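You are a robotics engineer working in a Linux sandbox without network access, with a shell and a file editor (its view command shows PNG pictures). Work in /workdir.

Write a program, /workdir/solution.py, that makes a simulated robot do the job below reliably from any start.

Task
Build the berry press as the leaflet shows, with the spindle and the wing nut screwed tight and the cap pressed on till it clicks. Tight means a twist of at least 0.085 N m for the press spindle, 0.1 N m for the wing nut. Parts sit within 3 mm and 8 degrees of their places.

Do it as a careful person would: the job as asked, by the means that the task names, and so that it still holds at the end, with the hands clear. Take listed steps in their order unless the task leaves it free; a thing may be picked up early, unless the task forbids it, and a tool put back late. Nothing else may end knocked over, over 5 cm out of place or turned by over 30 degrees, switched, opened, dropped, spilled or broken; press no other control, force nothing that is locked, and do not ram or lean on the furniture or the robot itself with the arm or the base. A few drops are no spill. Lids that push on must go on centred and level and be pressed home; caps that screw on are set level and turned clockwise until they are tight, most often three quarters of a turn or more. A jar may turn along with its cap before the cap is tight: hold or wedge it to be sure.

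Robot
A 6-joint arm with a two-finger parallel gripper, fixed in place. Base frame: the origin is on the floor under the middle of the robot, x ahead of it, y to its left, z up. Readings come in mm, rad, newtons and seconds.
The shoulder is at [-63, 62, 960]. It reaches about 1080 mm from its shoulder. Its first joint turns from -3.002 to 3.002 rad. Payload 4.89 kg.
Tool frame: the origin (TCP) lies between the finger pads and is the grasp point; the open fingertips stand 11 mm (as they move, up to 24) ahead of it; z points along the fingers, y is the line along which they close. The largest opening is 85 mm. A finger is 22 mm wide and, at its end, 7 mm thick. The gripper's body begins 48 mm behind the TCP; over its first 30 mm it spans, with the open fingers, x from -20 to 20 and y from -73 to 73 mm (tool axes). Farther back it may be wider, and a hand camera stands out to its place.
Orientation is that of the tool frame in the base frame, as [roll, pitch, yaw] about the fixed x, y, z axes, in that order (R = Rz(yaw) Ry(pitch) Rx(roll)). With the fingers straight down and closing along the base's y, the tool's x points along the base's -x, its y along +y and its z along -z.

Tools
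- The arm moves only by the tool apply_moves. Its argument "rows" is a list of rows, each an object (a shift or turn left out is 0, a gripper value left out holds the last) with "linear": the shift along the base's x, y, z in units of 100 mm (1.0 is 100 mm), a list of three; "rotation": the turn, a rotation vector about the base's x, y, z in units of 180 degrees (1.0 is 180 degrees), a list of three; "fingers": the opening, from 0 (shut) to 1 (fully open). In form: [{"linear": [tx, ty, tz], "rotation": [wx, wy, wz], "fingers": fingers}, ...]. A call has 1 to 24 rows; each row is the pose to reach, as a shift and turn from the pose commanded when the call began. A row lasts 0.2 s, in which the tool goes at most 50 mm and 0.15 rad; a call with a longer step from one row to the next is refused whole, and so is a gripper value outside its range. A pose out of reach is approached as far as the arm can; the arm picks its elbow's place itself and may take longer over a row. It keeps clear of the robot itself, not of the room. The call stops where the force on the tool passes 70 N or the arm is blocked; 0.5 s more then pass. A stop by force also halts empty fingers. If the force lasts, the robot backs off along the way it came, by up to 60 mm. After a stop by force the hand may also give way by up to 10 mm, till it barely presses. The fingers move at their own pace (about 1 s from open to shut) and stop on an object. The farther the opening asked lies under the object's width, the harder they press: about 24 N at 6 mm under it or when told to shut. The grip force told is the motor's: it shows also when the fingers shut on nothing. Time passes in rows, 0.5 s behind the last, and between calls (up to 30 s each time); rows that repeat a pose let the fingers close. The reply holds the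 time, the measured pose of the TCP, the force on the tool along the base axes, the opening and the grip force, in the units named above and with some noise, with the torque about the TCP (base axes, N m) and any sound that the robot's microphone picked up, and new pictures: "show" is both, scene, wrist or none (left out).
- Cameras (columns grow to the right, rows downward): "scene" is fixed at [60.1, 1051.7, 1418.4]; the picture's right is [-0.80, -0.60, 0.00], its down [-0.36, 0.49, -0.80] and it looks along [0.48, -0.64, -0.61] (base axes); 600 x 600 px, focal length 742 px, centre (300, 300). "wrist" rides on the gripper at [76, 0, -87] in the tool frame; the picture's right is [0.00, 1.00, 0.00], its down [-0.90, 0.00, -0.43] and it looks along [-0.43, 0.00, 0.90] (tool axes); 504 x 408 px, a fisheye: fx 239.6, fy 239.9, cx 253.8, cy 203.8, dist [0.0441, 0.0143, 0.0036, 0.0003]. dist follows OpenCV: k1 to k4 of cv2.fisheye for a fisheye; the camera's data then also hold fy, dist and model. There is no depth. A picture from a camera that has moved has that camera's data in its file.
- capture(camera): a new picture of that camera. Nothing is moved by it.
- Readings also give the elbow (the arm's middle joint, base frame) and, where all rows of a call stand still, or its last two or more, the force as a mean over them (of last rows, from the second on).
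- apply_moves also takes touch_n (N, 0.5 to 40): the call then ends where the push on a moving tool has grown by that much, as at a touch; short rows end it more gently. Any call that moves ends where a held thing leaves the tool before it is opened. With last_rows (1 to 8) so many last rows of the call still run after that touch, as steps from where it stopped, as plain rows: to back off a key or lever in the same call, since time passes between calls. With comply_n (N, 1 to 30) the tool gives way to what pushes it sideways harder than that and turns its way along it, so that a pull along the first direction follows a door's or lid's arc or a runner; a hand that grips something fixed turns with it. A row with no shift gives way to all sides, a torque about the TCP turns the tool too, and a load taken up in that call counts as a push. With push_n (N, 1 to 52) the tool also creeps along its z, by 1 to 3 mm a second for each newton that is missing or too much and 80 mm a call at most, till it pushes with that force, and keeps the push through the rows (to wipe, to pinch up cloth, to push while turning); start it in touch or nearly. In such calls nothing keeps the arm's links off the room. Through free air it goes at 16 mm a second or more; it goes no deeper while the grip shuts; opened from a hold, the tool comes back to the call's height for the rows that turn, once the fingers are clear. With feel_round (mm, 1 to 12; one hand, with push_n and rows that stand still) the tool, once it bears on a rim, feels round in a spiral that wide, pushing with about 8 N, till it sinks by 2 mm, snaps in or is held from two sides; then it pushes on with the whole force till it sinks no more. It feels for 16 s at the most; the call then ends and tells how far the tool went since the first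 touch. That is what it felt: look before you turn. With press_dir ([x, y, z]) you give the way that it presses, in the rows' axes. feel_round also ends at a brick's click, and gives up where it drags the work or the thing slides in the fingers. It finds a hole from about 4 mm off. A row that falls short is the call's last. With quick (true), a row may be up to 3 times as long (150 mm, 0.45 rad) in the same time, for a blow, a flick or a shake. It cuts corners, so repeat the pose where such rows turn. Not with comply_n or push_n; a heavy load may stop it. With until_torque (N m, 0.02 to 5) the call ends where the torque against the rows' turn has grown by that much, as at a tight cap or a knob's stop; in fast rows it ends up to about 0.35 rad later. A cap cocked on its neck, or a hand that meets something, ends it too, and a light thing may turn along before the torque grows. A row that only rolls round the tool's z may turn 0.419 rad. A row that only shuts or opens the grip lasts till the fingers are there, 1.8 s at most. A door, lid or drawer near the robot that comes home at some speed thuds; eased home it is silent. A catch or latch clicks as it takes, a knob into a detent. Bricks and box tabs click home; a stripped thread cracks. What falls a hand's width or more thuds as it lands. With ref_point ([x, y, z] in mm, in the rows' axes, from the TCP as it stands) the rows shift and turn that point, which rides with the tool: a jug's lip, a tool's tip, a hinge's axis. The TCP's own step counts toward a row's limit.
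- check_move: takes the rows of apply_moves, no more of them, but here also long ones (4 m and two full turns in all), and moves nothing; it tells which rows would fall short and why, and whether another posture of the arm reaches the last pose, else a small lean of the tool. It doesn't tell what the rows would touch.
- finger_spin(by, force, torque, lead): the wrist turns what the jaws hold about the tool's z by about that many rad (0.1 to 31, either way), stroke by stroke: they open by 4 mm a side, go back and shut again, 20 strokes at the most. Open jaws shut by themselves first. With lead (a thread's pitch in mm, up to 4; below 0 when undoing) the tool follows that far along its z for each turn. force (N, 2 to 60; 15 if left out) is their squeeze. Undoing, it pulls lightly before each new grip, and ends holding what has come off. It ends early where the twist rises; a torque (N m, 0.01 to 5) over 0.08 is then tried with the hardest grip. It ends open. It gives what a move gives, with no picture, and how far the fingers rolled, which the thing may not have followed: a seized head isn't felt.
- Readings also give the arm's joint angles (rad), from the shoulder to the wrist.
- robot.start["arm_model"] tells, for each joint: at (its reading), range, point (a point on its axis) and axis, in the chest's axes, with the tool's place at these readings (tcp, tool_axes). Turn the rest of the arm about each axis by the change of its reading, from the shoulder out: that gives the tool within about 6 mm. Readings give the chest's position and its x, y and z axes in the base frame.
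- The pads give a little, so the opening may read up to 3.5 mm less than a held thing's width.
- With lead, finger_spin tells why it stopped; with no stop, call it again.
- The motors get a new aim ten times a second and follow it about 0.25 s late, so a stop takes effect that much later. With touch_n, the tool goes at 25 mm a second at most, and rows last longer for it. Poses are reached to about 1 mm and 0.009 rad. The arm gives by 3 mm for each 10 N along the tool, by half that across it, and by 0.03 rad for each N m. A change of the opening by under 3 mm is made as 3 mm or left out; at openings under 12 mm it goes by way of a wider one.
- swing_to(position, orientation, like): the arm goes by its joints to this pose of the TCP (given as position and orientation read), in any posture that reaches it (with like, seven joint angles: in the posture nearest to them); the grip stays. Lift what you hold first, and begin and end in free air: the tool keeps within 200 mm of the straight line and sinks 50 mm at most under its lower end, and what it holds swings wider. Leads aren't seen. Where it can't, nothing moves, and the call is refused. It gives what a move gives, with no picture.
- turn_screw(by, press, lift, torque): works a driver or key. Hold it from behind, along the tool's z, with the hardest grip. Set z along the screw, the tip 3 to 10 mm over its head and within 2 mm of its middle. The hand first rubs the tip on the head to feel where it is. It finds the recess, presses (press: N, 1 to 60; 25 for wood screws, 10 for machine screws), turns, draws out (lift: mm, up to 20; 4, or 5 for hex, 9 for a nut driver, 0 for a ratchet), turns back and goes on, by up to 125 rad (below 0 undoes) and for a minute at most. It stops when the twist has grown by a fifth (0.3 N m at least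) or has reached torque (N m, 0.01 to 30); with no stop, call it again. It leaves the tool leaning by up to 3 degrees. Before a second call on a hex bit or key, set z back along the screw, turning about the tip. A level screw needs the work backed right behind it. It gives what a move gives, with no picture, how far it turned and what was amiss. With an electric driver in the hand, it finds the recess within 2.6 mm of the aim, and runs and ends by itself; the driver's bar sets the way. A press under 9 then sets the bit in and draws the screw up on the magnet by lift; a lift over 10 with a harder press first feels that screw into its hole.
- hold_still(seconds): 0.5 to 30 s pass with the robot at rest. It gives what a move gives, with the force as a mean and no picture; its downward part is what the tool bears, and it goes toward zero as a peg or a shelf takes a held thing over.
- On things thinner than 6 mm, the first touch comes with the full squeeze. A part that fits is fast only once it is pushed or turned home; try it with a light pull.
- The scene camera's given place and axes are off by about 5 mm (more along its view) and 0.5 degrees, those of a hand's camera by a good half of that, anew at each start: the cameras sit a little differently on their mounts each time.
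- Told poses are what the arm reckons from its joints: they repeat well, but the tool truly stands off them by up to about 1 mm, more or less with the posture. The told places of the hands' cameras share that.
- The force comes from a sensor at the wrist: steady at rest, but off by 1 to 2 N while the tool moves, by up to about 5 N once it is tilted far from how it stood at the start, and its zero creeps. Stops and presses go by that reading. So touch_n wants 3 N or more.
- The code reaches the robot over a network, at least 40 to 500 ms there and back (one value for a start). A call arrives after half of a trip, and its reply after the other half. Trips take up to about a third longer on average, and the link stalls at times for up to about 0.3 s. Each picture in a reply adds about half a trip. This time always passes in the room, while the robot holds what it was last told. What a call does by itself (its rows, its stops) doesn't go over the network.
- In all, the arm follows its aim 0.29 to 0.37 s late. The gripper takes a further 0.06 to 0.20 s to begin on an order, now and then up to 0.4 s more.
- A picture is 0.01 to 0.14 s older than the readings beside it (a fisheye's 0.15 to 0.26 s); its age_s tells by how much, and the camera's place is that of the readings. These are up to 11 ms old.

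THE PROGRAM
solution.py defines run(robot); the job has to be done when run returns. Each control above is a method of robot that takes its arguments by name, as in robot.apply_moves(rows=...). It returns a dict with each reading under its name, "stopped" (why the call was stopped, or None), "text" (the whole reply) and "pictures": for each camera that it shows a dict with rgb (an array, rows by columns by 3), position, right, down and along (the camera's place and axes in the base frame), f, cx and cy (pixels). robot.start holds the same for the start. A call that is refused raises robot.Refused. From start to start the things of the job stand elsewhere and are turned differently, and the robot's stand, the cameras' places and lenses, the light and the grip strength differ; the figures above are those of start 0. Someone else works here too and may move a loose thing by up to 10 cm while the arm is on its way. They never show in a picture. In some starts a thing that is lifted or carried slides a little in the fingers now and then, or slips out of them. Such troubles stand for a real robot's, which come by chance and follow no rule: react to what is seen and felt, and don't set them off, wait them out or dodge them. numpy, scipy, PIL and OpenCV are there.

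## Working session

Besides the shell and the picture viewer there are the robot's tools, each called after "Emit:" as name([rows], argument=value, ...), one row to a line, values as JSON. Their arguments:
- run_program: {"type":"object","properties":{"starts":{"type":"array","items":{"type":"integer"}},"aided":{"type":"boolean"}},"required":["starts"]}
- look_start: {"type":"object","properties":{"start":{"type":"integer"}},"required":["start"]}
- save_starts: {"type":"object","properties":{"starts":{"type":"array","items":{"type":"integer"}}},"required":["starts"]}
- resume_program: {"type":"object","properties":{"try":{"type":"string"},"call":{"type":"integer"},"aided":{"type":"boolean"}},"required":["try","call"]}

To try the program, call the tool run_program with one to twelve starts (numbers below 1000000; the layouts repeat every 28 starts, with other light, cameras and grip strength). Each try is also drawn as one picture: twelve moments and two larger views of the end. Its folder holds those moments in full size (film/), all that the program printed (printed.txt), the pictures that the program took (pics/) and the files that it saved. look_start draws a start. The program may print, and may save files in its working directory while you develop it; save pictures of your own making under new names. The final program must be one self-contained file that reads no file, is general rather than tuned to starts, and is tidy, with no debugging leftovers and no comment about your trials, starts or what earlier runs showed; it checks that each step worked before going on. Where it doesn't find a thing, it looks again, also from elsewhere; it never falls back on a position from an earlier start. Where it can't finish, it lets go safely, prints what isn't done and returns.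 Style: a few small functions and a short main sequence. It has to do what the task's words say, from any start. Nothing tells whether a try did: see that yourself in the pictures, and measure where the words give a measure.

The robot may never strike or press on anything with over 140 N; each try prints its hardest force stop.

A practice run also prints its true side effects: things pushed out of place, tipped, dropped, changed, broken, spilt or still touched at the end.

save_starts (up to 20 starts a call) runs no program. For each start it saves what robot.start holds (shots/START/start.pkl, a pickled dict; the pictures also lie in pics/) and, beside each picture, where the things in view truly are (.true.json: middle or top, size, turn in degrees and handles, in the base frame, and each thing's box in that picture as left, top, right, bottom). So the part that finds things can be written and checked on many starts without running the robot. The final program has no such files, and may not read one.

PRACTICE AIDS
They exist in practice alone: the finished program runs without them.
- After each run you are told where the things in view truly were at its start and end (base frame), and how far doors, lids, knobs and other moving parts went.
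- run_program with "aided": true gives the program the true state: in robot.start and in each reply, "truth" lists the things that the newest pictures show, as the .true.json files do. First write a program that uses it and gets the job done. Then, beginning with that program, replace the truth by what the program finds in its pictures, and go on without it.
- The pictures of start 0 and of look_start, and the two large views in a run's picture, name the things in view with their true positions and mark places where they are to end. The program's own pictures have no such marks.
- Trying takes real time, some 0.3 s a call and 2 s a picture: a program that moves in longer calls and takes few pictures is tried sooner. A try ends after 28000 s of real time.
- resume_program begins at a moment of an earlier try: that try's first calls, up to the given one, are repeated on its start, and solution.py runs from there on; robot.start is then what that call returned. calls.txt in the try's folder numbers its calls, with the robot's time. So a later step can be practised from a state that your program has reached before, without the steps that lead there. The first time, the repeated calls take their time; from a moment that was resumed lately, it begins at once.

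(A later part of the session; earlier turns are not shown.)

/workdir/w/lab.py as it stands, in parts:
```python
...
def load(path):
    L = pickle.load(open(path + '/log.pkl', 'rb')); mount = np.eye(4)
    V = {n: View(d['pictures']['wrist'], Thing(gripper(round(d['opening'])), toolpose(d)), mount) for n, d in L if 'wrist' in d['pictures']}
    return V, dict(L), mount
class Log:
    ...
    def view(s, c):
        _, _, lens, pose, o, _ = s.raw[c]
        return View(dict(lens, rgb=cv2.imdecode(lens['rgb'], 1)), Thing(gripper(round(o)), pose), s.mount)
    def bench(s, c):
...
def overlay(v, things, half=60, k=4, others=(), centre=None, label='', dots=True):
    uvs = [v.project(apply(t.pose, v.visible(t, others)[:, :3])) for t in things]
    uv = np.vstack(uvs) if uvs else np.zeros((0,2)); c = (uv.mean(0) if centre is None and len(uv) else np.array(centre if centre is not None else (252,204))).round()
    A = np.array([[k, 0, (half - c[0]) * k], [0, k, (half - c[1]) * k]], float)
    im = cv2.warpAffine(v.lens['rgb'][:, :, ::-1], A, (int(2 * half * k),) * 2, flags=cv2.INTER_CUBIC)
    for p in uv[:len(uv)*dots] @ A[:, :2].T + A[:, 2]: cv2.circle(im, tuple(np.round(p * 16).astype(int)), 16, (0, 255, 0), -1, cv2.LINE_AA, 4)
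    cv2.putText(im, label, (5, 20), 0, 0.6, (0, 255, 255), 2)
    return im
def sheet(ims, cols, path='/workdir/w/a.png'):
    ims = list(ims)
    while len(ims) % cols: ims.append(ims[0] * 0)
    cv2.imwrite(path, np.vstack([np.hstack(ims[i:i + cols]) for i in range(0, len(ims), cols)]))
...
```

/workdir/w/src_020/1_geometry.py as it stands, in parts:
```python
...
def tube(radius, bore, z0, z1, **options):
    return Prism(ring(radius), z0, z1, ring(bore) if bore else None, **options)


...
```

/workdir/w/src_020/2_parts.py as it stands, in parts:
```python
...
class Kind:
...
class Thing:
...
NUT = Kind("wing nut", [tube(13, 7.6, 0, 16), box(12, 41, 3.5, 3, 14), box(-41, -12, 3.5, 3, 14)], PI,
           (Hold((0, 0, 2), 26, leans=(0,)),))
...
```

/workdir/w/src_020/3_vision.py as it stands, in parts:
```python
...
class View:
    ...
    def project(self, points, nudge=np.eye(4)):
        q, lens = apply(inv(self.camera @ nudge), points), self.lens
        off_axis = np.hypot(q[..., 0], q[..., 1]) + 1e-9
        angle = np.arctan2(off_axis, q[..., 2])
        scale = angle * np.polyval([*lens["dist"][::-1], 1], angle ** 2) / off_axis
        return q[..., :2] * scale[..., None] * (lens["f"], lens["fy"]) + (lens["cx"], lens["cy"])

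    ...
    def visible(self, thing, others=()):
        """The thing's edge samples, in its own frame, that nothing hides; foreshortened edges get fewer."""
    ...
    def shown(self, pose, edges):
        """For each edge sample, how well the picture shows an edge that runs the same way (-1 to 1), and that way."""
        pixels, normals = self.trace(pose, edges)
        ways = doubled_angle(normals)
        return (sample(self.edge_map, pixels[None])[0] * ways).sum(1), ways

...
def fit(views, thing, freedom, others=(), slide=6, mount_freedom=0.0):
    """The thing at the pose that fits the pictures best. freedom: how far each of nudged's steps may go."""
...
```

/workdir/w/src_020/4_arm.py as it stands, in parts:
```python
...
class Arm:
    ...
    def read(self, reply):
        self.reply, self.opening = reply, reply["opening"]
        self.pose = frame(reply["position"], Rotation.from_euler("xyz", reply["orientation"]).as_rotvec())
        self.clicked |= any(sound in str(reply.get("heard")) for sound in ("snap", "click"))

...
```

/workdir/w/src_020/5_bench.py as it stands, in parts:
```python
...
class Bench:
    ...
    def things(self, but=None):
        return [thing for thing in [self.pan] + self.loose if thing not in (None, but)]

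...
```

View /workdir/w/a.png

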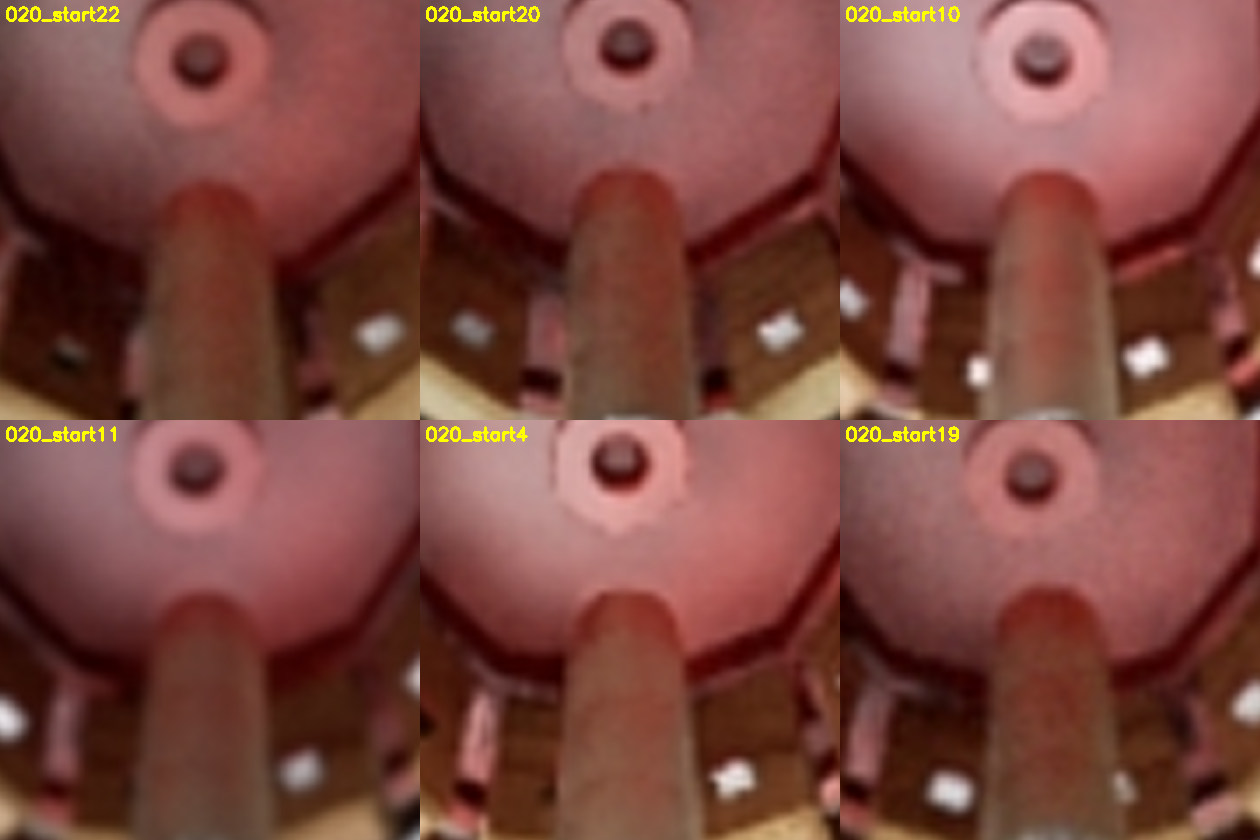

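```bash
cd /workdir && cat > w/t31.py <<'E'
exec(open('/workdir/w/lab.py').read())
for r in ['020_start22','020_start20','020_start10','020_start11','020_start4','020_start19']:
    L=Log(r)
    cs=[c for c in L.ids if L.raw[c][5]['load'] and L.raw[c][5]['load'][0]=='spindle'][:1]
    for c in cs:
        v=L.view(c); b=L.bench(c); T=v.hand.pose@b.load.as_taken
        out=[]
        for R,zs in ((7,np.arange(-4,20,1.)),(7,np.arange(124,136,.5)),(4,np.arange(133,145,.5))):
            sc=[]
            for z in zs:
                k=Kind('x',[tube(R,0,z,130)] if z<100 else [tube(R,0,0,z)])
                e=v.visible(Thing(k,T)); e=e[(abs(e[:,2]-z)<.01)&(abs(e[:,3:]@b.load.as_taken[1,:3])>.6)]
                sc.append(v.shown(T,e)[0].mean() if len(e) else 0)
            sc=np.array(sc); out.append((float(zs[sc.argmax()]),round(float(sc.max()),2)))
        print(r,c,out)
E
python3 w/t31.py; sed -n 28,46p runs/017_start3/printed.txt | cut -c1-200; sed -n 116,130p runs/020_start10/printed.txt | cut -c1-200
```

```text
020_start22 269 [(15.0, 0.7), (129.0, 0.12), (140.5, 0.36)]
020_start20 269 [(12.0, 0.71), (134.5, 0.17), (139.5, 0.22)]
020_start10 258 [(11.0, 0.87), (134.5, 0.15), (139.0, 0.31)]
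020_start11 258 [(12.0, 0.73), (135.5, 0.2), (138.5, 0.32)]
020_start4 264 [(13.0, 0.83), (131.5, 0.11), (139.0, 0.34)]
020_start19 258 [(12.0, 0.86), (135.0, 0.11), (139.5, 0.33)]
[ 195.4 c76] measure False stave [435.9 854.8 749.7] yaw 178.9 tilt 0.0 s 0.27 d[0. 0. 0.] r[0. 0. 0.] [0.17, 0.35]
[ 210.4 c86] measure True stave [436.  854.9 749.6] yaw -1.0 tilt 0.0 s 0.27 d[ 0.5  0.2 -0.2] r[ 0.   0.  -0.1] [0.35, 0.21]
[ 210.4 c86]   grip w 22 yaw 89 lean 23 gap 10.0
[ 214.8 c88]   stayed stave True d[-0.2 -1.2  0. ] r[0.  0.  0.9] s 0.48
[ 217.9 c89]   feel -0.0  [ 0.1 -0.3] F [0.4, -1.9, 0.1] o 36.3
[ 221.1 c91]    call apply_moves {} stopped: stopped in row 3: the held thing left the tool; the commanded pose is now the measured one heard: None [435.7, 845.6, 851.5] F [1.0, -1.8, -0.8] T [0.29, 0
[ 226.5 c93]   load False d[-0.  -0.7 -7.4] r[ 1.8 -0.  -0. ] s -0.06 o 0.0
[ 226.5 c93]   stayed pan True d[0.3 0.  0. ] r[0. 0. 0.] s 0.56
[ 229.0 c95]   load True d[ 0.   0.  -1.5] r[ 1. -0. -0.] s -0.05 o 0.0
[ 229.0 c95]   stayed pan True d[0.2 0.1 0. ] r[ 0.  0. -0.] s 0.56
[ 236.8 c97]   feel 0.3  [-0.4  0.1] F [-1.1, -0.1, -0.6] o 0.0
[ 247.6 c103]   SITS stave False d[-0.5  0.4 -7.2] r[ 0.6 -0.7  3.4] s 0.03
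Trying again: the stave is not at its seat.
[ 257.2 c109] measure True stave [375.9 854.9 749.7] yaw 179.5 tilt 0.0 s 0.26 d[ 0.2 -0.7 -0.1] r[0. 0. 2.] [0.25, 0.27]
[ 257.2 c109]   grip w 22 yaw 90 lean 11 gap 10.0
[ 261.2 c111]   stayed stave True d[0.  1.4 0. ] r[0.  0.  0.2] s 0.53
[ 264.5 c112]   feel -0.1  [ 0.1 -0.4] F [0.1, -1.0, 0.4] o 36.3
[ 273.6 c116]   load True d[ 0.1 -1.9  0.2] r[-2.  0. -0.] s 0.31 o 22.1
[ 273.6 c116]   stayed pan True d[ 0.2 -0.1  0. ] r[0. 0. 0.] s 0.52
[ 679.4 c273]   SITS spindle True d[ 0.1 -0.5 -1.1] r[-0.5 -0.3 -0. ] s 0.48
[ 684.5 c277] measure True 0.62 plate [605.2 159.4 749.8] yaw -0.0 tilt 0.0 s 0.62 d[-0.4 -0.   0. ] r[ 0.  0. -0.] [0.62, 0.61]
[ 684.5 c277]   grip w 29.5 yaw -0 lean 0 gap 10.0 | yaw 30 lean 0 gap -6.1 |
[ 687.5 c279]   stayed plate True d[ 0.1 -0.1  0. ] r[0. 0. 0.] s 0.67
[ 690.2 c280]   feel 0.4  [-0.4 -0. ] F [-0.3, 0.0, 0.8] o 43.2
[ 693.0 c282]    call apply_moves {} stopped: stopped in row 3: the held thing left the tool; the commanded pose is now the measured one heard: None [605.2, 159.6, 844.5] F [0.1, 0.0, 0.3] T [0.02, 0.
Trying again: the plate slipped out of the fingers.
[ 700.6 c288] measure True 0.65 plate [605.7 158.8 749.8] yaw -0.1 tilt 0.0 s 0.65 d[ 0.  -0.8 -0.2] r[ 0.  0. -0.] [0.64, 0.65]
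[ 700.6 c288]   grip w 29.5 yaw -0 lean 0 gap 10.0 | yaw 30 lean 0 gap -6.1 |
[ 703.8 c290]   stayed plate True d[-0.   0.1  0. ] r[ 0.  0. -0.] s 0.68
[ 706.5 c291]   feel -0.2  [-0.1 -0.2] F [-0.5, 0.2, 0.8] o 43.6
[ 712.9 c295]   load d[0. 0. 0.] r[0. 0. 0.] o 30.0 TRUE [ 0.5  0.  -0.3] tilt 1 (nom 0)
[ 712.9 c295]   stayed pan True d[ 0.6 -0.4  0. ] r[ 0.   0.  -0.2] s 0.29
[ 722.2 c298]   feel 27.8 touch [-0.3  0.5] F [0.4, 1.1, -0.4] o 30.0
[ 724.5 c299]    call apply_moves {'push_n': 10, 'press_dir': [0, 0, -1]} stopped: None heard: None [564.7, 419.8, 878.5] F [2.1, 2.6, 1.6] T [0.12, -0.01, -0.01] o 30.0 []
```

```bash
cd /workdir && for r in 020_start22 020_start20 020_start4; do echo == $r; awk '/measure.*spindle/{f=1} f{print} /SITS spindle/{if(f)exit}' runs/$r/printed.txt | cut -c1-330 | head -24; done
```

```text
== 020_start22
[ 528.2 c262] measure True 0.37 spindle [509.5 380.6 750. ] yaw 0.0 tilt 0.0 s 0.37 d[-0.2  0.2 -0.2] r[0. 0. 0.] [0.27, 0.18]
[ 528.2 c262]   grip w 14 yaw 30 lean 0 gap 10.0 | yaw 43 lean 0 gap 10.0 |
[ 531.3 c264]   stayed spindle True d[1.8 0.9 0. ] r[0. 0. 0.] s 0.33
[ 535.2 c265]   feel 0.4  [0.4 0.1] F [-0.8, -1.0, 0.9] o 27.6
[ 541.1 c269]   load d[4.5 0.  2.6] r[ 0.  -2.3  0. ] o 13.9 
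[ 541.1 c269]   stayed pan True d[ 0.6 -0.1  0. ] r[ 0.  0. -0.] s 0.35
[ 543.4 c271]   load d[4.5 0.  2.6] r[ 0.  -2.3  0. ] o 13.9 
[ 543.4 c271]   stayed pan True d[ 0.1 -0.   0. ] r[0. 0. 0.] s 0.34
[ 550.2 c273]   feel 6.2 touch [0.4 0.3] F [0.2, -1.3, 0.0] o 13.9
[ 552.6 c274]    call apply_moves {'push_n': 10, 'press_dir': [0, 0, -1]} stopped: None heard: None [361.2, 553.8, 909.6] F [0.0, -2.1, 8.6] T [0.24, -0.01, 0.02] o 13.9 []
[ 553.6 c275]   feel 6.0 touch [0.3 0.2] F [0.3, -0.5, 0.7] o 13.9
[ 571.0 c276]    call apply_moves {'push_n': 10, 'press_dir': [0, 0, -1], 'feel_round': 4} stopped: None heard: None [360.9, 554.6, 908.1] F [0.1, -1.1, 7.4] T [0.04, -0.01, 0.01] o 13.7 []
[ 572.1 c277]   feel 4.4 touch [0.9 0.1] F [0.6, -0.4, 1.3] o 13.7
[ 592.4 c278]    call finger_spin {'by': 15, 'force': 15, 'torque': 0.12, 'lead': 1.0} stopped: the grip shut on nothing heard: None [361.4, 554.8, 905.3] F [-0.5, -0.9, 0.0] T [0.16, -0.08, 0.02] o 0.0 []
[ 594.6 c279]    call finger_spin {'by': 15, 'force': 15, 'torque': 0.12, 'lead': 1.0} stopped: the jaws are shut, and hold nothing heard: None [361.4, 554.8, 905.3] F [-0.8, -1.0, -0.3] T [0.16, -0.12, 0.03] o 0.0 []
[ 597.0 c280]    call finger_spin {'by': 15, 'force': 15, 'torque': 0.12, 'lead': 1.0} stopped: the jaws are shut, and hold nothing heard: None [361.4, 554.8, 905.3] F [-0.9, -1.1, -0.3] T [0.18, -0.13, 0.01] o 0.0 []
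[ 599.2 c281]    call finger_spin {'by': 15, 'force': 15, 'torque': 0.12, 'lead': 1.0} stopped: the jaws are shut, and hold nothing heard: None [361.4, 554.8, 905.3] F [-0.4, -0.7, -0.3] T [0.12, -0.06, 0.02] o 0.0 []
[ 601.5 c282]    call finger_spin {'by': 15, 'force': 15, 'torque': 0.12, 'lead': 1.0} stopped: the jaws are shut, and hold nothing heard: None [361.4, 554.8, 905.3] F [-0.8, -1.3, -0.2] T [0.21, -0.13, 0.02] o 0.0 []
[ 603.7 c283]    call finger_spin {'by': 15, 'force': 15, 'torque': 0.12, 'lead': 1.0} stopped: the jaws are shut, and hold nothing heard: None [361.4, 554.8, 905.3] F [-0.5, -1.1, -0.2] T [0.19, -0.08, 0.02] o 0.0 []
Stopped: the spindle did not come tight. Not done: spindle, plate, block, block, washer, wing nut, cap.
[ 607.8 c286] cpu 45 views 87
== 020_start20
[ 525.9 c262] measure True 0.43 spindle [510.4 380.8 750.1] yaw 0.0 tilt 0.0 s 0.43 d[0.  0.3 0. ] r[0. 0. 0.] [0.33, 0.21]
[ 525.9 c262]   grip w 14 yaw 30 lean 0 gap 10.0 | yaw 53 lean 0 gap 10.0 |
[ 529.0 c264]   stayed spindle True d[1.9 0.9 0. ] r[0. 0. 0.] s 0.39
[ 533.0 c265]   feel -0.0  [-0.2  0.4] F [0.8, 0.1, 0.6] o 28.4
[ 539.2 c269]   load d[-21.   -0.   -1.5] r[-0.  10.9  0. ] o 14.0 
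[ 539.2 c269]   stayed pan True d[ 0.1 -0.2  0. ] r[ 0.   0.  -0.2] s 0.35
[ 541.6 c271]   load d[0. 0. 0.] r[ 0.  0. -0.] o 14.0 
[ 541.6 c271]   stayed pan True d[-0.1 -0.1  0. ] r[ 0.   0.  -0.1] s 0.34
[ 544.3 c273]   load d[0. 0. 0.] r[ 0.  0. -0.] o 14.0 
[ 544.3 c273]   stayed pan True d[-0.1 -0.1  0. ] r[ 0.   0.  -0.2] s 0.35
[ 551.4 c275]   feel 3.2 touch [ 0.5 -0.1] F [0.8, 0.2, 0.7] o 14.0
[ 604.2 c276]    call finger_spin {'by': 15, 'force': 15, 'torque': 0.12, 'lead': 1.0} stopped: None heard: None [315.8, 535.0, 905.3] F [0.7, 0.0, 0.2] T [0.0, 0.08, 0.0] o 22.0 []
[ 665.3 c277]    call finger_spin {'by': 15, 'force': 15, 'torque': 0.12, 'lead': 1.0} stopped: None heard: None [315.8, 535.9, 903.8] F [1.2, 0.5, 0.4] T [-0.08, 0.15, 0.0] o 22.0 []
[ 710.6 c278]    call finger_spin {'by': 15, 'force': 15, 'torque': 0.12, 'lead': 1.0} stopped: the twist at the wrist rose to the torque asked for heard: None [316.3, 535.6, 903.3] F [1.0, 0.4, 0.0] T [-0.06, 0.14, -0.01] o 22.0 []
[ 718.5 c284]   SITS spindle True d[-0.3 -0.2 -0.6] r[-0.1  0.6  0. ] s 0.43
== 020_start4
[ 545.4 c257] measure True 0.42 spindle [660.3 380.3 750.1] yaw 0.0 tilt 0.0 s 0.42 d[ 0.1  0.5 -0.1] r[0. 0. 0.] [0.25, 0.26]
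[ 545.4 c257]   grip w 14 yaw 30 lean 0 gap 10.0 | yaw 30 lean 0 gap 10.0 |
[ 548.8 c259]   stayed spindle True d[1.4 0.4 0. ] r[0. 0. 0.] s 0.31
[ 553.1 c260]   feel -0.4  [ 0.3 -0.5] F [-0.3, -0.5, 0.5] o 27.6
[ 559.5 c264]   load d[0. 0. 0.] r[ 0.  0. -0.] o 14.1 
[ 559.5 c264]   stayed pan True d[0.3 0.5 0. ] r[ 0.   0.  -0.1] s 0.39
[ 566.9 c266]   feel 2.9 touch [ 0.4 -0.2] F [-0.8, -0.9, -2.2] o 14.1
[ 618.5 c267]    call finger_spin {'by': 15, 'force': 15, 'torque': 0.12, 'lead': 1.0} stopped: None heard: None [653.8, 557.2, 904.8] F [-0.1, -0.6, 0.3] T [0.07, 0.0, 0.02] o 22.0 []
[ 677.9 c268]    call finger_spin {'by': 15, 'force': 15, 'torque': 0.12, 'lead': 1.0} stopped: None heard: None [653.7, 557.3, 902.5] F [-0.5, -0.3, 0.3] T [0.01, -0.05, 0.01] o 22.0 []
[ 721.9 c269]    call finger_spin {'by': 15, 'force': 15, 'torque': 0.12, 'lead': 1.0} stopped: the twist at the wrist rose to the torque asked for heard: None [654.0, 557.4, 901.1] F [-0.1, -0.3, -0.2] T [0.02, 0.01, 0.02] o 22.0 []
[ 730.5 c275]   SITS spindle True d[ 0.3  0.3 -0.3] r[-0.1  0.2 -0. ] s 0.46
```

```bash
cd /workdir && cat > w/t32.py <<'E'
exec(open('/workdir/w/lab.py').read())
for r in ['020_start22','020_start20','020_start10','020_start11','020_start4','020_start19']:
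    L=Log(r)
    c0=[c for c,e in L.calls.items() if e[2]=='finger_spin'][0]
    cv=[c for c in L.ids if c<c0][-1]; b=L.bench(cv)
    print(r,'pan',b.pan.at,'grip z',b.load.taken_at[2,3])
    for c in range(cv+1,c0+1):
        e=L.calls[c]; print('  ',c,e[3],e[4]['position'],e[4]['wrist_force'],str(e[4]['stopped'])[:60])
print(L.calls[c0+2][4]['text'])
L=Log('020_start22'); print(L.calls[276][4]['text']); print(L.calls[278][4]['text'])
E
python3 w/t32.py | cut -c1-260
```

```text
020_start22 pan [359.73 552.53 750.11] grip z 878.3
   272 {} [360.5, 553.0, 977.6] [0.0, -0.6, -1.2] None
   273 {'touch_n': 4} [360.8, 553.5, 909.6] [0.2, -1.3, 0.0] stopped in row 22: the force on the tool changed by as much 
   274 {'push_n': 10, 'press_dir': [0, 0, -1]} [361.2, 553.8, 909.6] [0.0, -2.1, 8.6] None
   275 {'touch_n': 4} [361.5, 554.0, 909.4] [0.3, -0.5, 0.7] stopped in row 2: the force on the tool changed by as much a
   276 {'push_n': 10, 'press_dir': [0, 0, -1], 'feel_round': 4} [360.9, 554.6, 908.1] [0.1, -1.1, 7.4] None
   277 {'touch_n': 4} [361.8, 554.7, 907.8] [0.6, -0.4, 1.3] stopped in row 3: the force on the tool changed by as much a
   278 {'by': 15, 'force': 15, 'torque': 0.12, 'lead': 1.0} [361.4, 554.8, 905.3] [-0.5, -0.9, 0.0] the grip shut on nothing
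020_start20 pan [316.14 535.94 749.7 ] grip z 877.8
   274 {} [316.2, 535.9, 979.4] [0.7, -0.2, -1.0] None
   275 {'touch_n': 4} [316.6, 535.8, 908.1] [0.8, 0.2, 0.7] stopped in row 23: the force on the tool changed by as much 
   276 {'by': 15, 'force': 15, 'torque': 0.12, 'lead': 1.0} [315.8, 535.0, 905.3] [0.7, 0.0, 0.2] None
020_start10 pan [564.92 419.32 749.94] grip z 877.8
   263 {} [565.4, 419.0, 979.9] [-0.3, -0.1, -1.0] None
   264 {'touch_n': 4} [564.8, 420.3, 907.8] [-0.6, 0.6, -1.7] stopped in row 23: the force on the tool changed by as much 
   265 {'by': 15, 'force': 15, 'torque': 0.12, 'lead': 1.0} [564.9, 420.1, 905.4] [-0.4, -0.2, 0.5] None
020_start11 pan [564.55 520.52 749.97] grip z 877.5
   259 {} [564.1, 520.3, 979.1] [0.8, -1.0, 0.4] None
   260 {'touch_n': 4} [564.2, 521.2, 907.6] [1.3, -0.2, -0.7] stopped in row 23: the force on the tool changed by as much 
   261 {'by': 15, 'force': 15, 'torque': 0.12, 'lead': 1.0} [564.2, 521.2, 904.4] [0.6, -0.8, 1.3] None
020_start4 pan [653.98 557.49 749.97] grip z 877.6
   265 {} [654.1, 557.8, 979.7] [0.2, -0.3, -0.6] None
   266 {'touch_n': 4} [654.3, 557.3, 907.9] [-0.8, -0.9, -2.2] stopped in row 23: the force on the tool changed by as much 
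   267 {'by': 15, 'force': 15, 'torque': 0.12, 'lead': 1.0} [653.8, 557.2, 904.8] [-0.1, -0.6, 0.3] None
020_start19 pan [482.84 565.31 749.73] grip z 877.5
   263 {} [483.4, 566.1, 978.7] [-0.2, 0.5, -0.5] None
   264 {'touch_n': 4} [483.2, 566.1, 907.6] [-0.2, 0.8, -1.3] stopped in row 23: the force on the tool changed by as much 
   265 {'by': 15, 'force': 15, 'torque': 0.12, 'lead': 1.0} [482.7, 566.4, 905.3] [-0.1, 0.8, 1.0] None
time: 643.3
position: [482.6, 566.0, 902.0]
orientation: [-3.14, 0.014, -2.44]
wrist_force: [-0.1, 0.8, 0.5]
mean force: [-0.13, 0.88, 0.45]
torque: [-0.12, -0.02, -0.01]
opening: 21.8
grip_force: 0.0
joint angles: [0.74, 0.592, 0.0, 1.428, 2.033, 1.574, 0.038]
elbow: [231.0, 165.1, 1313.1]
chest position: [0.1, -0.0, 960.0]
chest axes: [[1.0, 0.0, 0.0], [0.0, 1.0, 0.0], [0.0, 0.0, 1.0]]
fingers rolled: 7.47
strokes: 5
stopped: the twist at the wrist rose to the torque asked for
time: 571.0
position: [360.9, 554.6, 908.1]
orientation: [-3.134, -0.039, -2.384]
wrist_force: [0.1, -1.1, 7.4]
mean force: [0.43, -0.56, 7.12]
torque: [0.04, -0.01, 0.01]
opening: 13.7
grip_force: 24.8
joint angles: [0.86, 0.445, 0.0, 1.632, 2.039, 1.574, 0.103]
elbow: [174.0, 143.1, 1344.1]
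joints allow a turn about the tool's z of: [2.793, -3.142]
the tool went since the first touch: [-0.1, 0.9, -1.5]
chest position: [-0.2, 0.1, 960.0]
chest axes: [[1.0, 0.0, 0.0001], [0.0, 1.0, 0.0001], [-0.0001, -0.0001, 1.0]]
time: 592.4
position: [361.4, 554.8, 905.3]
orientation: [3.114, -0.026, -1.699]
wrist_force: [-0.5, -0.9, 0.0]
mean force: [-0.7, -1.11, -0.15]
torque: [0.16, -0.08, 0.02]
opening: 0.0
grip_force: 19.8
joint angles: [0.855, 0.447, 0.0, 1.635, 2.046, 1.562, -0.588]
elbow: [174.9, 143.0, 1343.0]
chest position: [-0.1, 0.2, 960.0]
chest axes: [[1.0, 0.0, 0.0], [0.0, 1.0, 0.0], [0.0, 0.0, 1.0]]
fingers rolled: 2.443
strokes: 2
stopped: the grip shut on nothing
```

```bash
cd /workdir && ls runs/017_start3 runs/017_start3/film | head -40; sed -n 33p runs/017_start3/printed.txt | cut -c1-500; cat > w/t33.py <<'E'
exec(open('/workdir/w/lab.py').read())
L=Log('017_start3')
ims=[]
for c in [86,88,107,109]:
    if c in L.raw:
        v=L.view(c); ims.append(overlay(v,[],half=100,k=3,centre=v.project(np.array([436,855,780.])),label=str(c)))
print(L.ids[25:45]); sheet(ims,2)
E
python3 w/t33.py
```

```text
runs/017_start3:
calls.txt
film
film.png
log.pkl
pics
printed.txt
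solution.py

runs/017_start3/film:
00_0s.png
01_45s.png
02_104s.png
03_165s.png
04_239s.png
05_349s.png
06_451s.png
07_620s.png
08_866s.png
09_1181s.png
10_1402s.png
11_1586s.png
[ 221.1 c91]    call apply_moves {} stopped: stopped in row 3: the held thing left the tool; the commanded pose is now the measured one heard: None [435.7, 845.6, 851.5] F [1.0, -1.8, -0.8] T [0.29, 0.17, 0.07] o 0.0 []
[64, 70, 72, 74, 76, 78, 80, 82, 84, 86, 88, 93, 95, 101, 103, 107, 109, 111, 116, 122]
```

View /workdir/w/a.png

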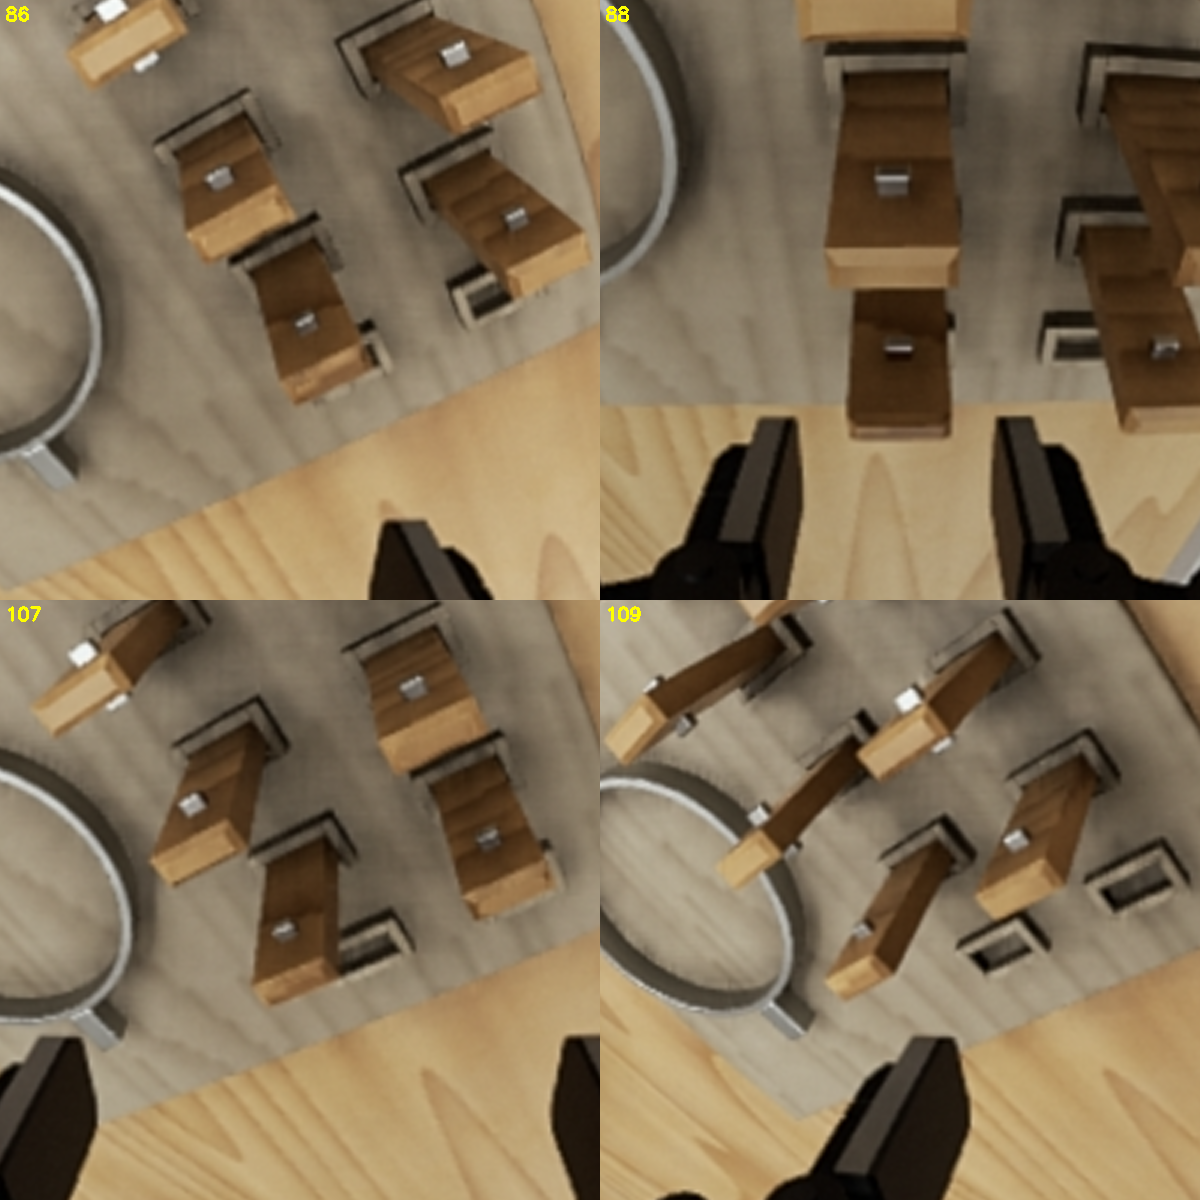

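```bash
cd /workdir && for r in 020_start20 020_start4 020_start10; do echo == $r; awk '/measure.*wing nut/{f=1} f{print}' runs/$r/printed.txt | grep -v "grip w\|stayed" | cut -c1-215 | head -16; done; cat > w/t34.py <<'E'
exec(open('/workdir/w/lab.py').read())
ims=[]
for r in ['020_start20','020_start4','020_start10']:
    L=Log(r)
    c0=[c for c,e in L.calls.items() if 'until_torque' in e[3]][-1]
    print(r,[(c,L.calls[c][4]['torque'][2]) for c in range(c0-1,c0+9) if c in L.calls])
    cs=[c for c in L.ids if c>c0][:3]
    st=L.raw[cs[2]][5]; T=st['pan']@[p for n,p in st['built'] if n=='wing nut'][0]
    b=L.bench(cs[0]); part=b.loose[-1]
    f=fit([L.view(c) for c in cs[:2]],Thing(NUT,T),(1,1,5,2,2,8),b.things(but=part),6)
    for c in cs[:2]: ims.append(overlay(L.view(c),[f],half=65,k=3.2,label=f'{r} {f.score:.2f}'))
sheet(ims,3)
E
python3 w/t34.py
```

```text
== 020_start20
[ 880.2 c370] measure True 0.54 wing nut [456.6 112.9 740.1] yaw 151.9 tilt 0.0 s 0.54 d[-0.2 -0.8  0. ] r[ 0.   0.  -2.1] [0.55, 0.53]
[ 886.4 c373]   feel -0.1  [-0.1  0.1] F [0.5, -0.4, 0.0] o 39.6
[ 896.3 c378]   load d[0. 0. 0.] r[0. 0. 0.] o 26.0 
[ 900.4 c380]   feel 7.7 touch [-0.1 -0.1] F [0.7, -1.3, -0.1] o 26.0
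[ 902.8 c381]    call apply_moves {'push_n': 10, 'press_dir': [0, 0, -1]} stopped: None heard: None [316.3, 535.2, 920.8] F [-0.3, -1.8, 9.3] T [-0.12, 0.18, -0.01] o 26.0 []
[ 908.3 c382]    call apply_moves {'push_n': 5} stopped: None heard: None [316.1, 535.7, 919.8] F [-1.4, -8.3, 5.9] T [-0.07, 0.11, 0.02] o 26.0 []
[1042.3 c454]    call apply_moves {'until_torque': 0.18} stopped: stopped in row 5: the torque grew by the amount asked; the commanded pose is now the measured one heard: None [316.2, 535.7, 911.8] F [0.1, -0.8, -0.
[1051.4 c461]   SITS wing nut True d[ 0.8 -0.  -0. ] r[-0.2 -0.3 -0.1] s 0.15
[1057.7 c465] measure True 0.52 cap [369.9 140.6 750.5] yaw 85.8 tilt 90.0 s 0.52 d[-0.  -0.6 -0.1] r[-0.6  0.   0. ] [0.61, 0.36]
[1066.1 c468]   feel 0.1  [ 0.5 -0.1] F [-1.8, 1.5, -2.7] o 35.6
[1075.4 c472]   feel 2.8 touch [ 0.1 -0.2] F [2.8, 2.7, 2.3] o 21.6
[1084.7 c478] measure True 0.66 cap [375.9 196.1 749.8] yaw 0.0 tilt 0.0 s 0.66 d[1.6 0.2 0. ] r[ -0.    0.2 -60. ] [0.63, 0.62]
[1090.8 c481]   feel -0.1  [ 0.2 -0.2] F [0.5, -0.3, -0.3] o 36.0
[1097.8 c485]   load d[0. 0. 0.] r[0. 0. 0.] o 22.0 
[1101.7 c487]   feel 0.8 touch [-0.2 -0.5] F [0.5, -0.2, 0.3] o 22.0
[1109.4 c492]   feel 3.8 touch [ 0.3 -0.2] F [0.6, -0.1, 1.0] o 0.0
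== 020_start4
[ 889.9 c356] measure True 0.53 wing nut [459.3 229.9 749.9] yaw 100.5 tilt 0.0 s 0.53 d[-0.7  0.1 -0.1] r[ 0.   0.  -0.1] [0.49, 0.55]
[ 898.1 c359]   feel 0.6  [0.  0.3] F [0.0, -0.5, 1.1] o 40.1
[ 905.2 c363]   load d[0. 0. 0.] r[0. 0. 0.] o 26.0 
[ 909.9 c365]   feel 2.2 touch [ 0.4 -0.8] F [-0.5, -0.6, 0.9] o 26.0
[ 915.5 c366]    call apply_moves {'push_n': 5} stopped: None heard: None [654.1, 557.4, 920.7] F [-1.8, -3.3, 3.7] T [0.03, 0.01, 0.04] o 26.0 []
[1051.0 c438]    call apply_moves {'until_torque': 0.18} stopped: stopped in row 5: the torque grew by the amount asked; the commanded pose is now the measured one heard: None [654.2, 557.6, 911.8] F [-0.4, -0.6, 1.
[1061.0 c445]   SITS wing nut True d[-0.2 -0.6  0.2] r[-0.2 -0.5 -0.1] s 0.17
[1067.6 c449] measure True 0.63 cap [549.8 195.  749.9] yaw -0.0 tilt 0.0 s 0.63 d[-0.2 -0.7  0.1] r[-0.  0. -0.] [0.6, 0.6]
[1074.0 c452]   feel -0.1  [-0.1 -0.7] F [-0.4, -0.4, 0.3] o 35.5
[1081.4 c456]   load d[0. 0. 0.] r[0. 0. 0.] o 22.0 
[1085.8 c458]   feel 0.7 touch [ 0.1 -0.2] F [-0.1, -0.8, 1.3] o 22.0
[1094.0 c463]   feel 3.2 touch [ 0.  -0.1] F [0.0, 0.1, 1.6] o 0.0
[1096.5 c464]    call apply_moves {'push_n': 15} stopped: None heard: None [654.2, 557.3, 948.1] F [-1.5, -1.1, 15.0] T [-0.08, 0.05, 0.01] o 0.0 []
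[1098.9 c465]    call apply_moves {'push_n': 30} stopped: None heard: snap [654.0, 557.1, 947.0] F [-3.1, -2.1, 30.8] T [-0.15, 0.19, 0.01] o 0.0 []
[1106.2 c470]   SITS cap True d[ 0.5  0.5 -2.4] r[-1.1 -1.1  0. ] s 0.48
The press is built.
== 020_start10
[ 841.0 c369] measure True 0.47 wing nut [387.3 153.2 750. ] yaw 78.8 tilt 0.0 s 0.47 d[-0.1  0.8 -0. ] r[ 0.   0.  -0.1] [0.45, 0.47]
[ 848.7 c372]   feel -0.4  [0.  0.5] F [0.0, 0.0, 0.8] o 40.0
[ 855.5 c376]   load d[0. 0. 0.] r[0. 0. 0.] o 26.0 
[ 859.7 c378]   feel 2.7 touch [ 0.2 -0.1] F [-0.3, -0.3, 1.5] o 26.0
[ 865.2 c379]    call apply_moves {'push_n': 5} stopped: None heard: None [564.4, 420.3, 920.0] F [-1.5, 5.9, 3.2] T [0.07, -0.02, 0.0] o 26.0 []
[ 992.6 c451]    call apply_moves {'until_torque': 0.18} stopped: stopped in row 5: the torque grew by the amount asked; the commanded pose is now the measured one heard: None [564.7, 419.2, 911.7] F [-0.2, 0.2, 0.9
[1002.0 c458]   SITS wing nut True d[0.2 0.1 0.4] r[ 0.2 -0.3  1.5] s 0.23
[1008.7 c462] measure True 0.54 cap [410.2   3.  758.7] yaw 0.0 tilt 0.0 s 0.54 d[ 0.1  0.7 -0. ] r[-0.  0. -0.] [0.59, 0.45]
[1016.7 c465]   feel 0.4  [ 0.2 -0.5] F [1.4, -1.1, 1.6] o 35.6
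[1026.0 c469]   feel 1.6 touch [0.5 0.5] F [-3.5, 0.9, 1.6] o 21.6
[1035.7 c475] measure True 0.53 cap [431.   84.8 760.6] yaw 119.9 tilt 90.0 s 0.53 d[ 0.9 -0.3 -2.4] r[  -0.2   -0.1 -179.8] [0.47, 0.52]
[1043.5 c478]   feel 0.1  [-0.1 -0.2] F [1.6, -1.2, 2.2] o 35.6
[1052.8 c482]   feel 2.2 touch [-0.5  0.1] F [-2.7, 0.5, 1.3] o 21.6
[1061.9 c488] measure True 0.65 cap [424.8  93.3 749.9] yaw 0.0 tilt 0.0 s 0.65 d[-1.2  0.3  0.7] r[  -0.2   -0.1 -120.2] [0.63, 0.6]
[1067.7 c491]   feel 0.0  [-0.1  0. ] F [0.0, 0.1, 1.3] o 35.2
[1074.4 c495]   load d[0. 0. 0.] r[ 0.  0. -0.] o 21.6 
020_start20 [(453, 0.0), (454, -0.3), (455, 0.38), (456, 0.01), (457, -0.01), (458, -0.01), (460, 0.0), (462, 0.01)]
020_start4 [(437, 0.03), (438, -0.18), (439, 0.25), (440, 0.02), (441, 0.01), (442, 0.02), (444, 0.02), (446, 0.01)]
020_start10 [(450, 0.0), (451, -0.18), (452, 0.23), (453, 0.02), (454, -0.03), (455, -0.02), (457, 0.01), (459, -0.02)]
```

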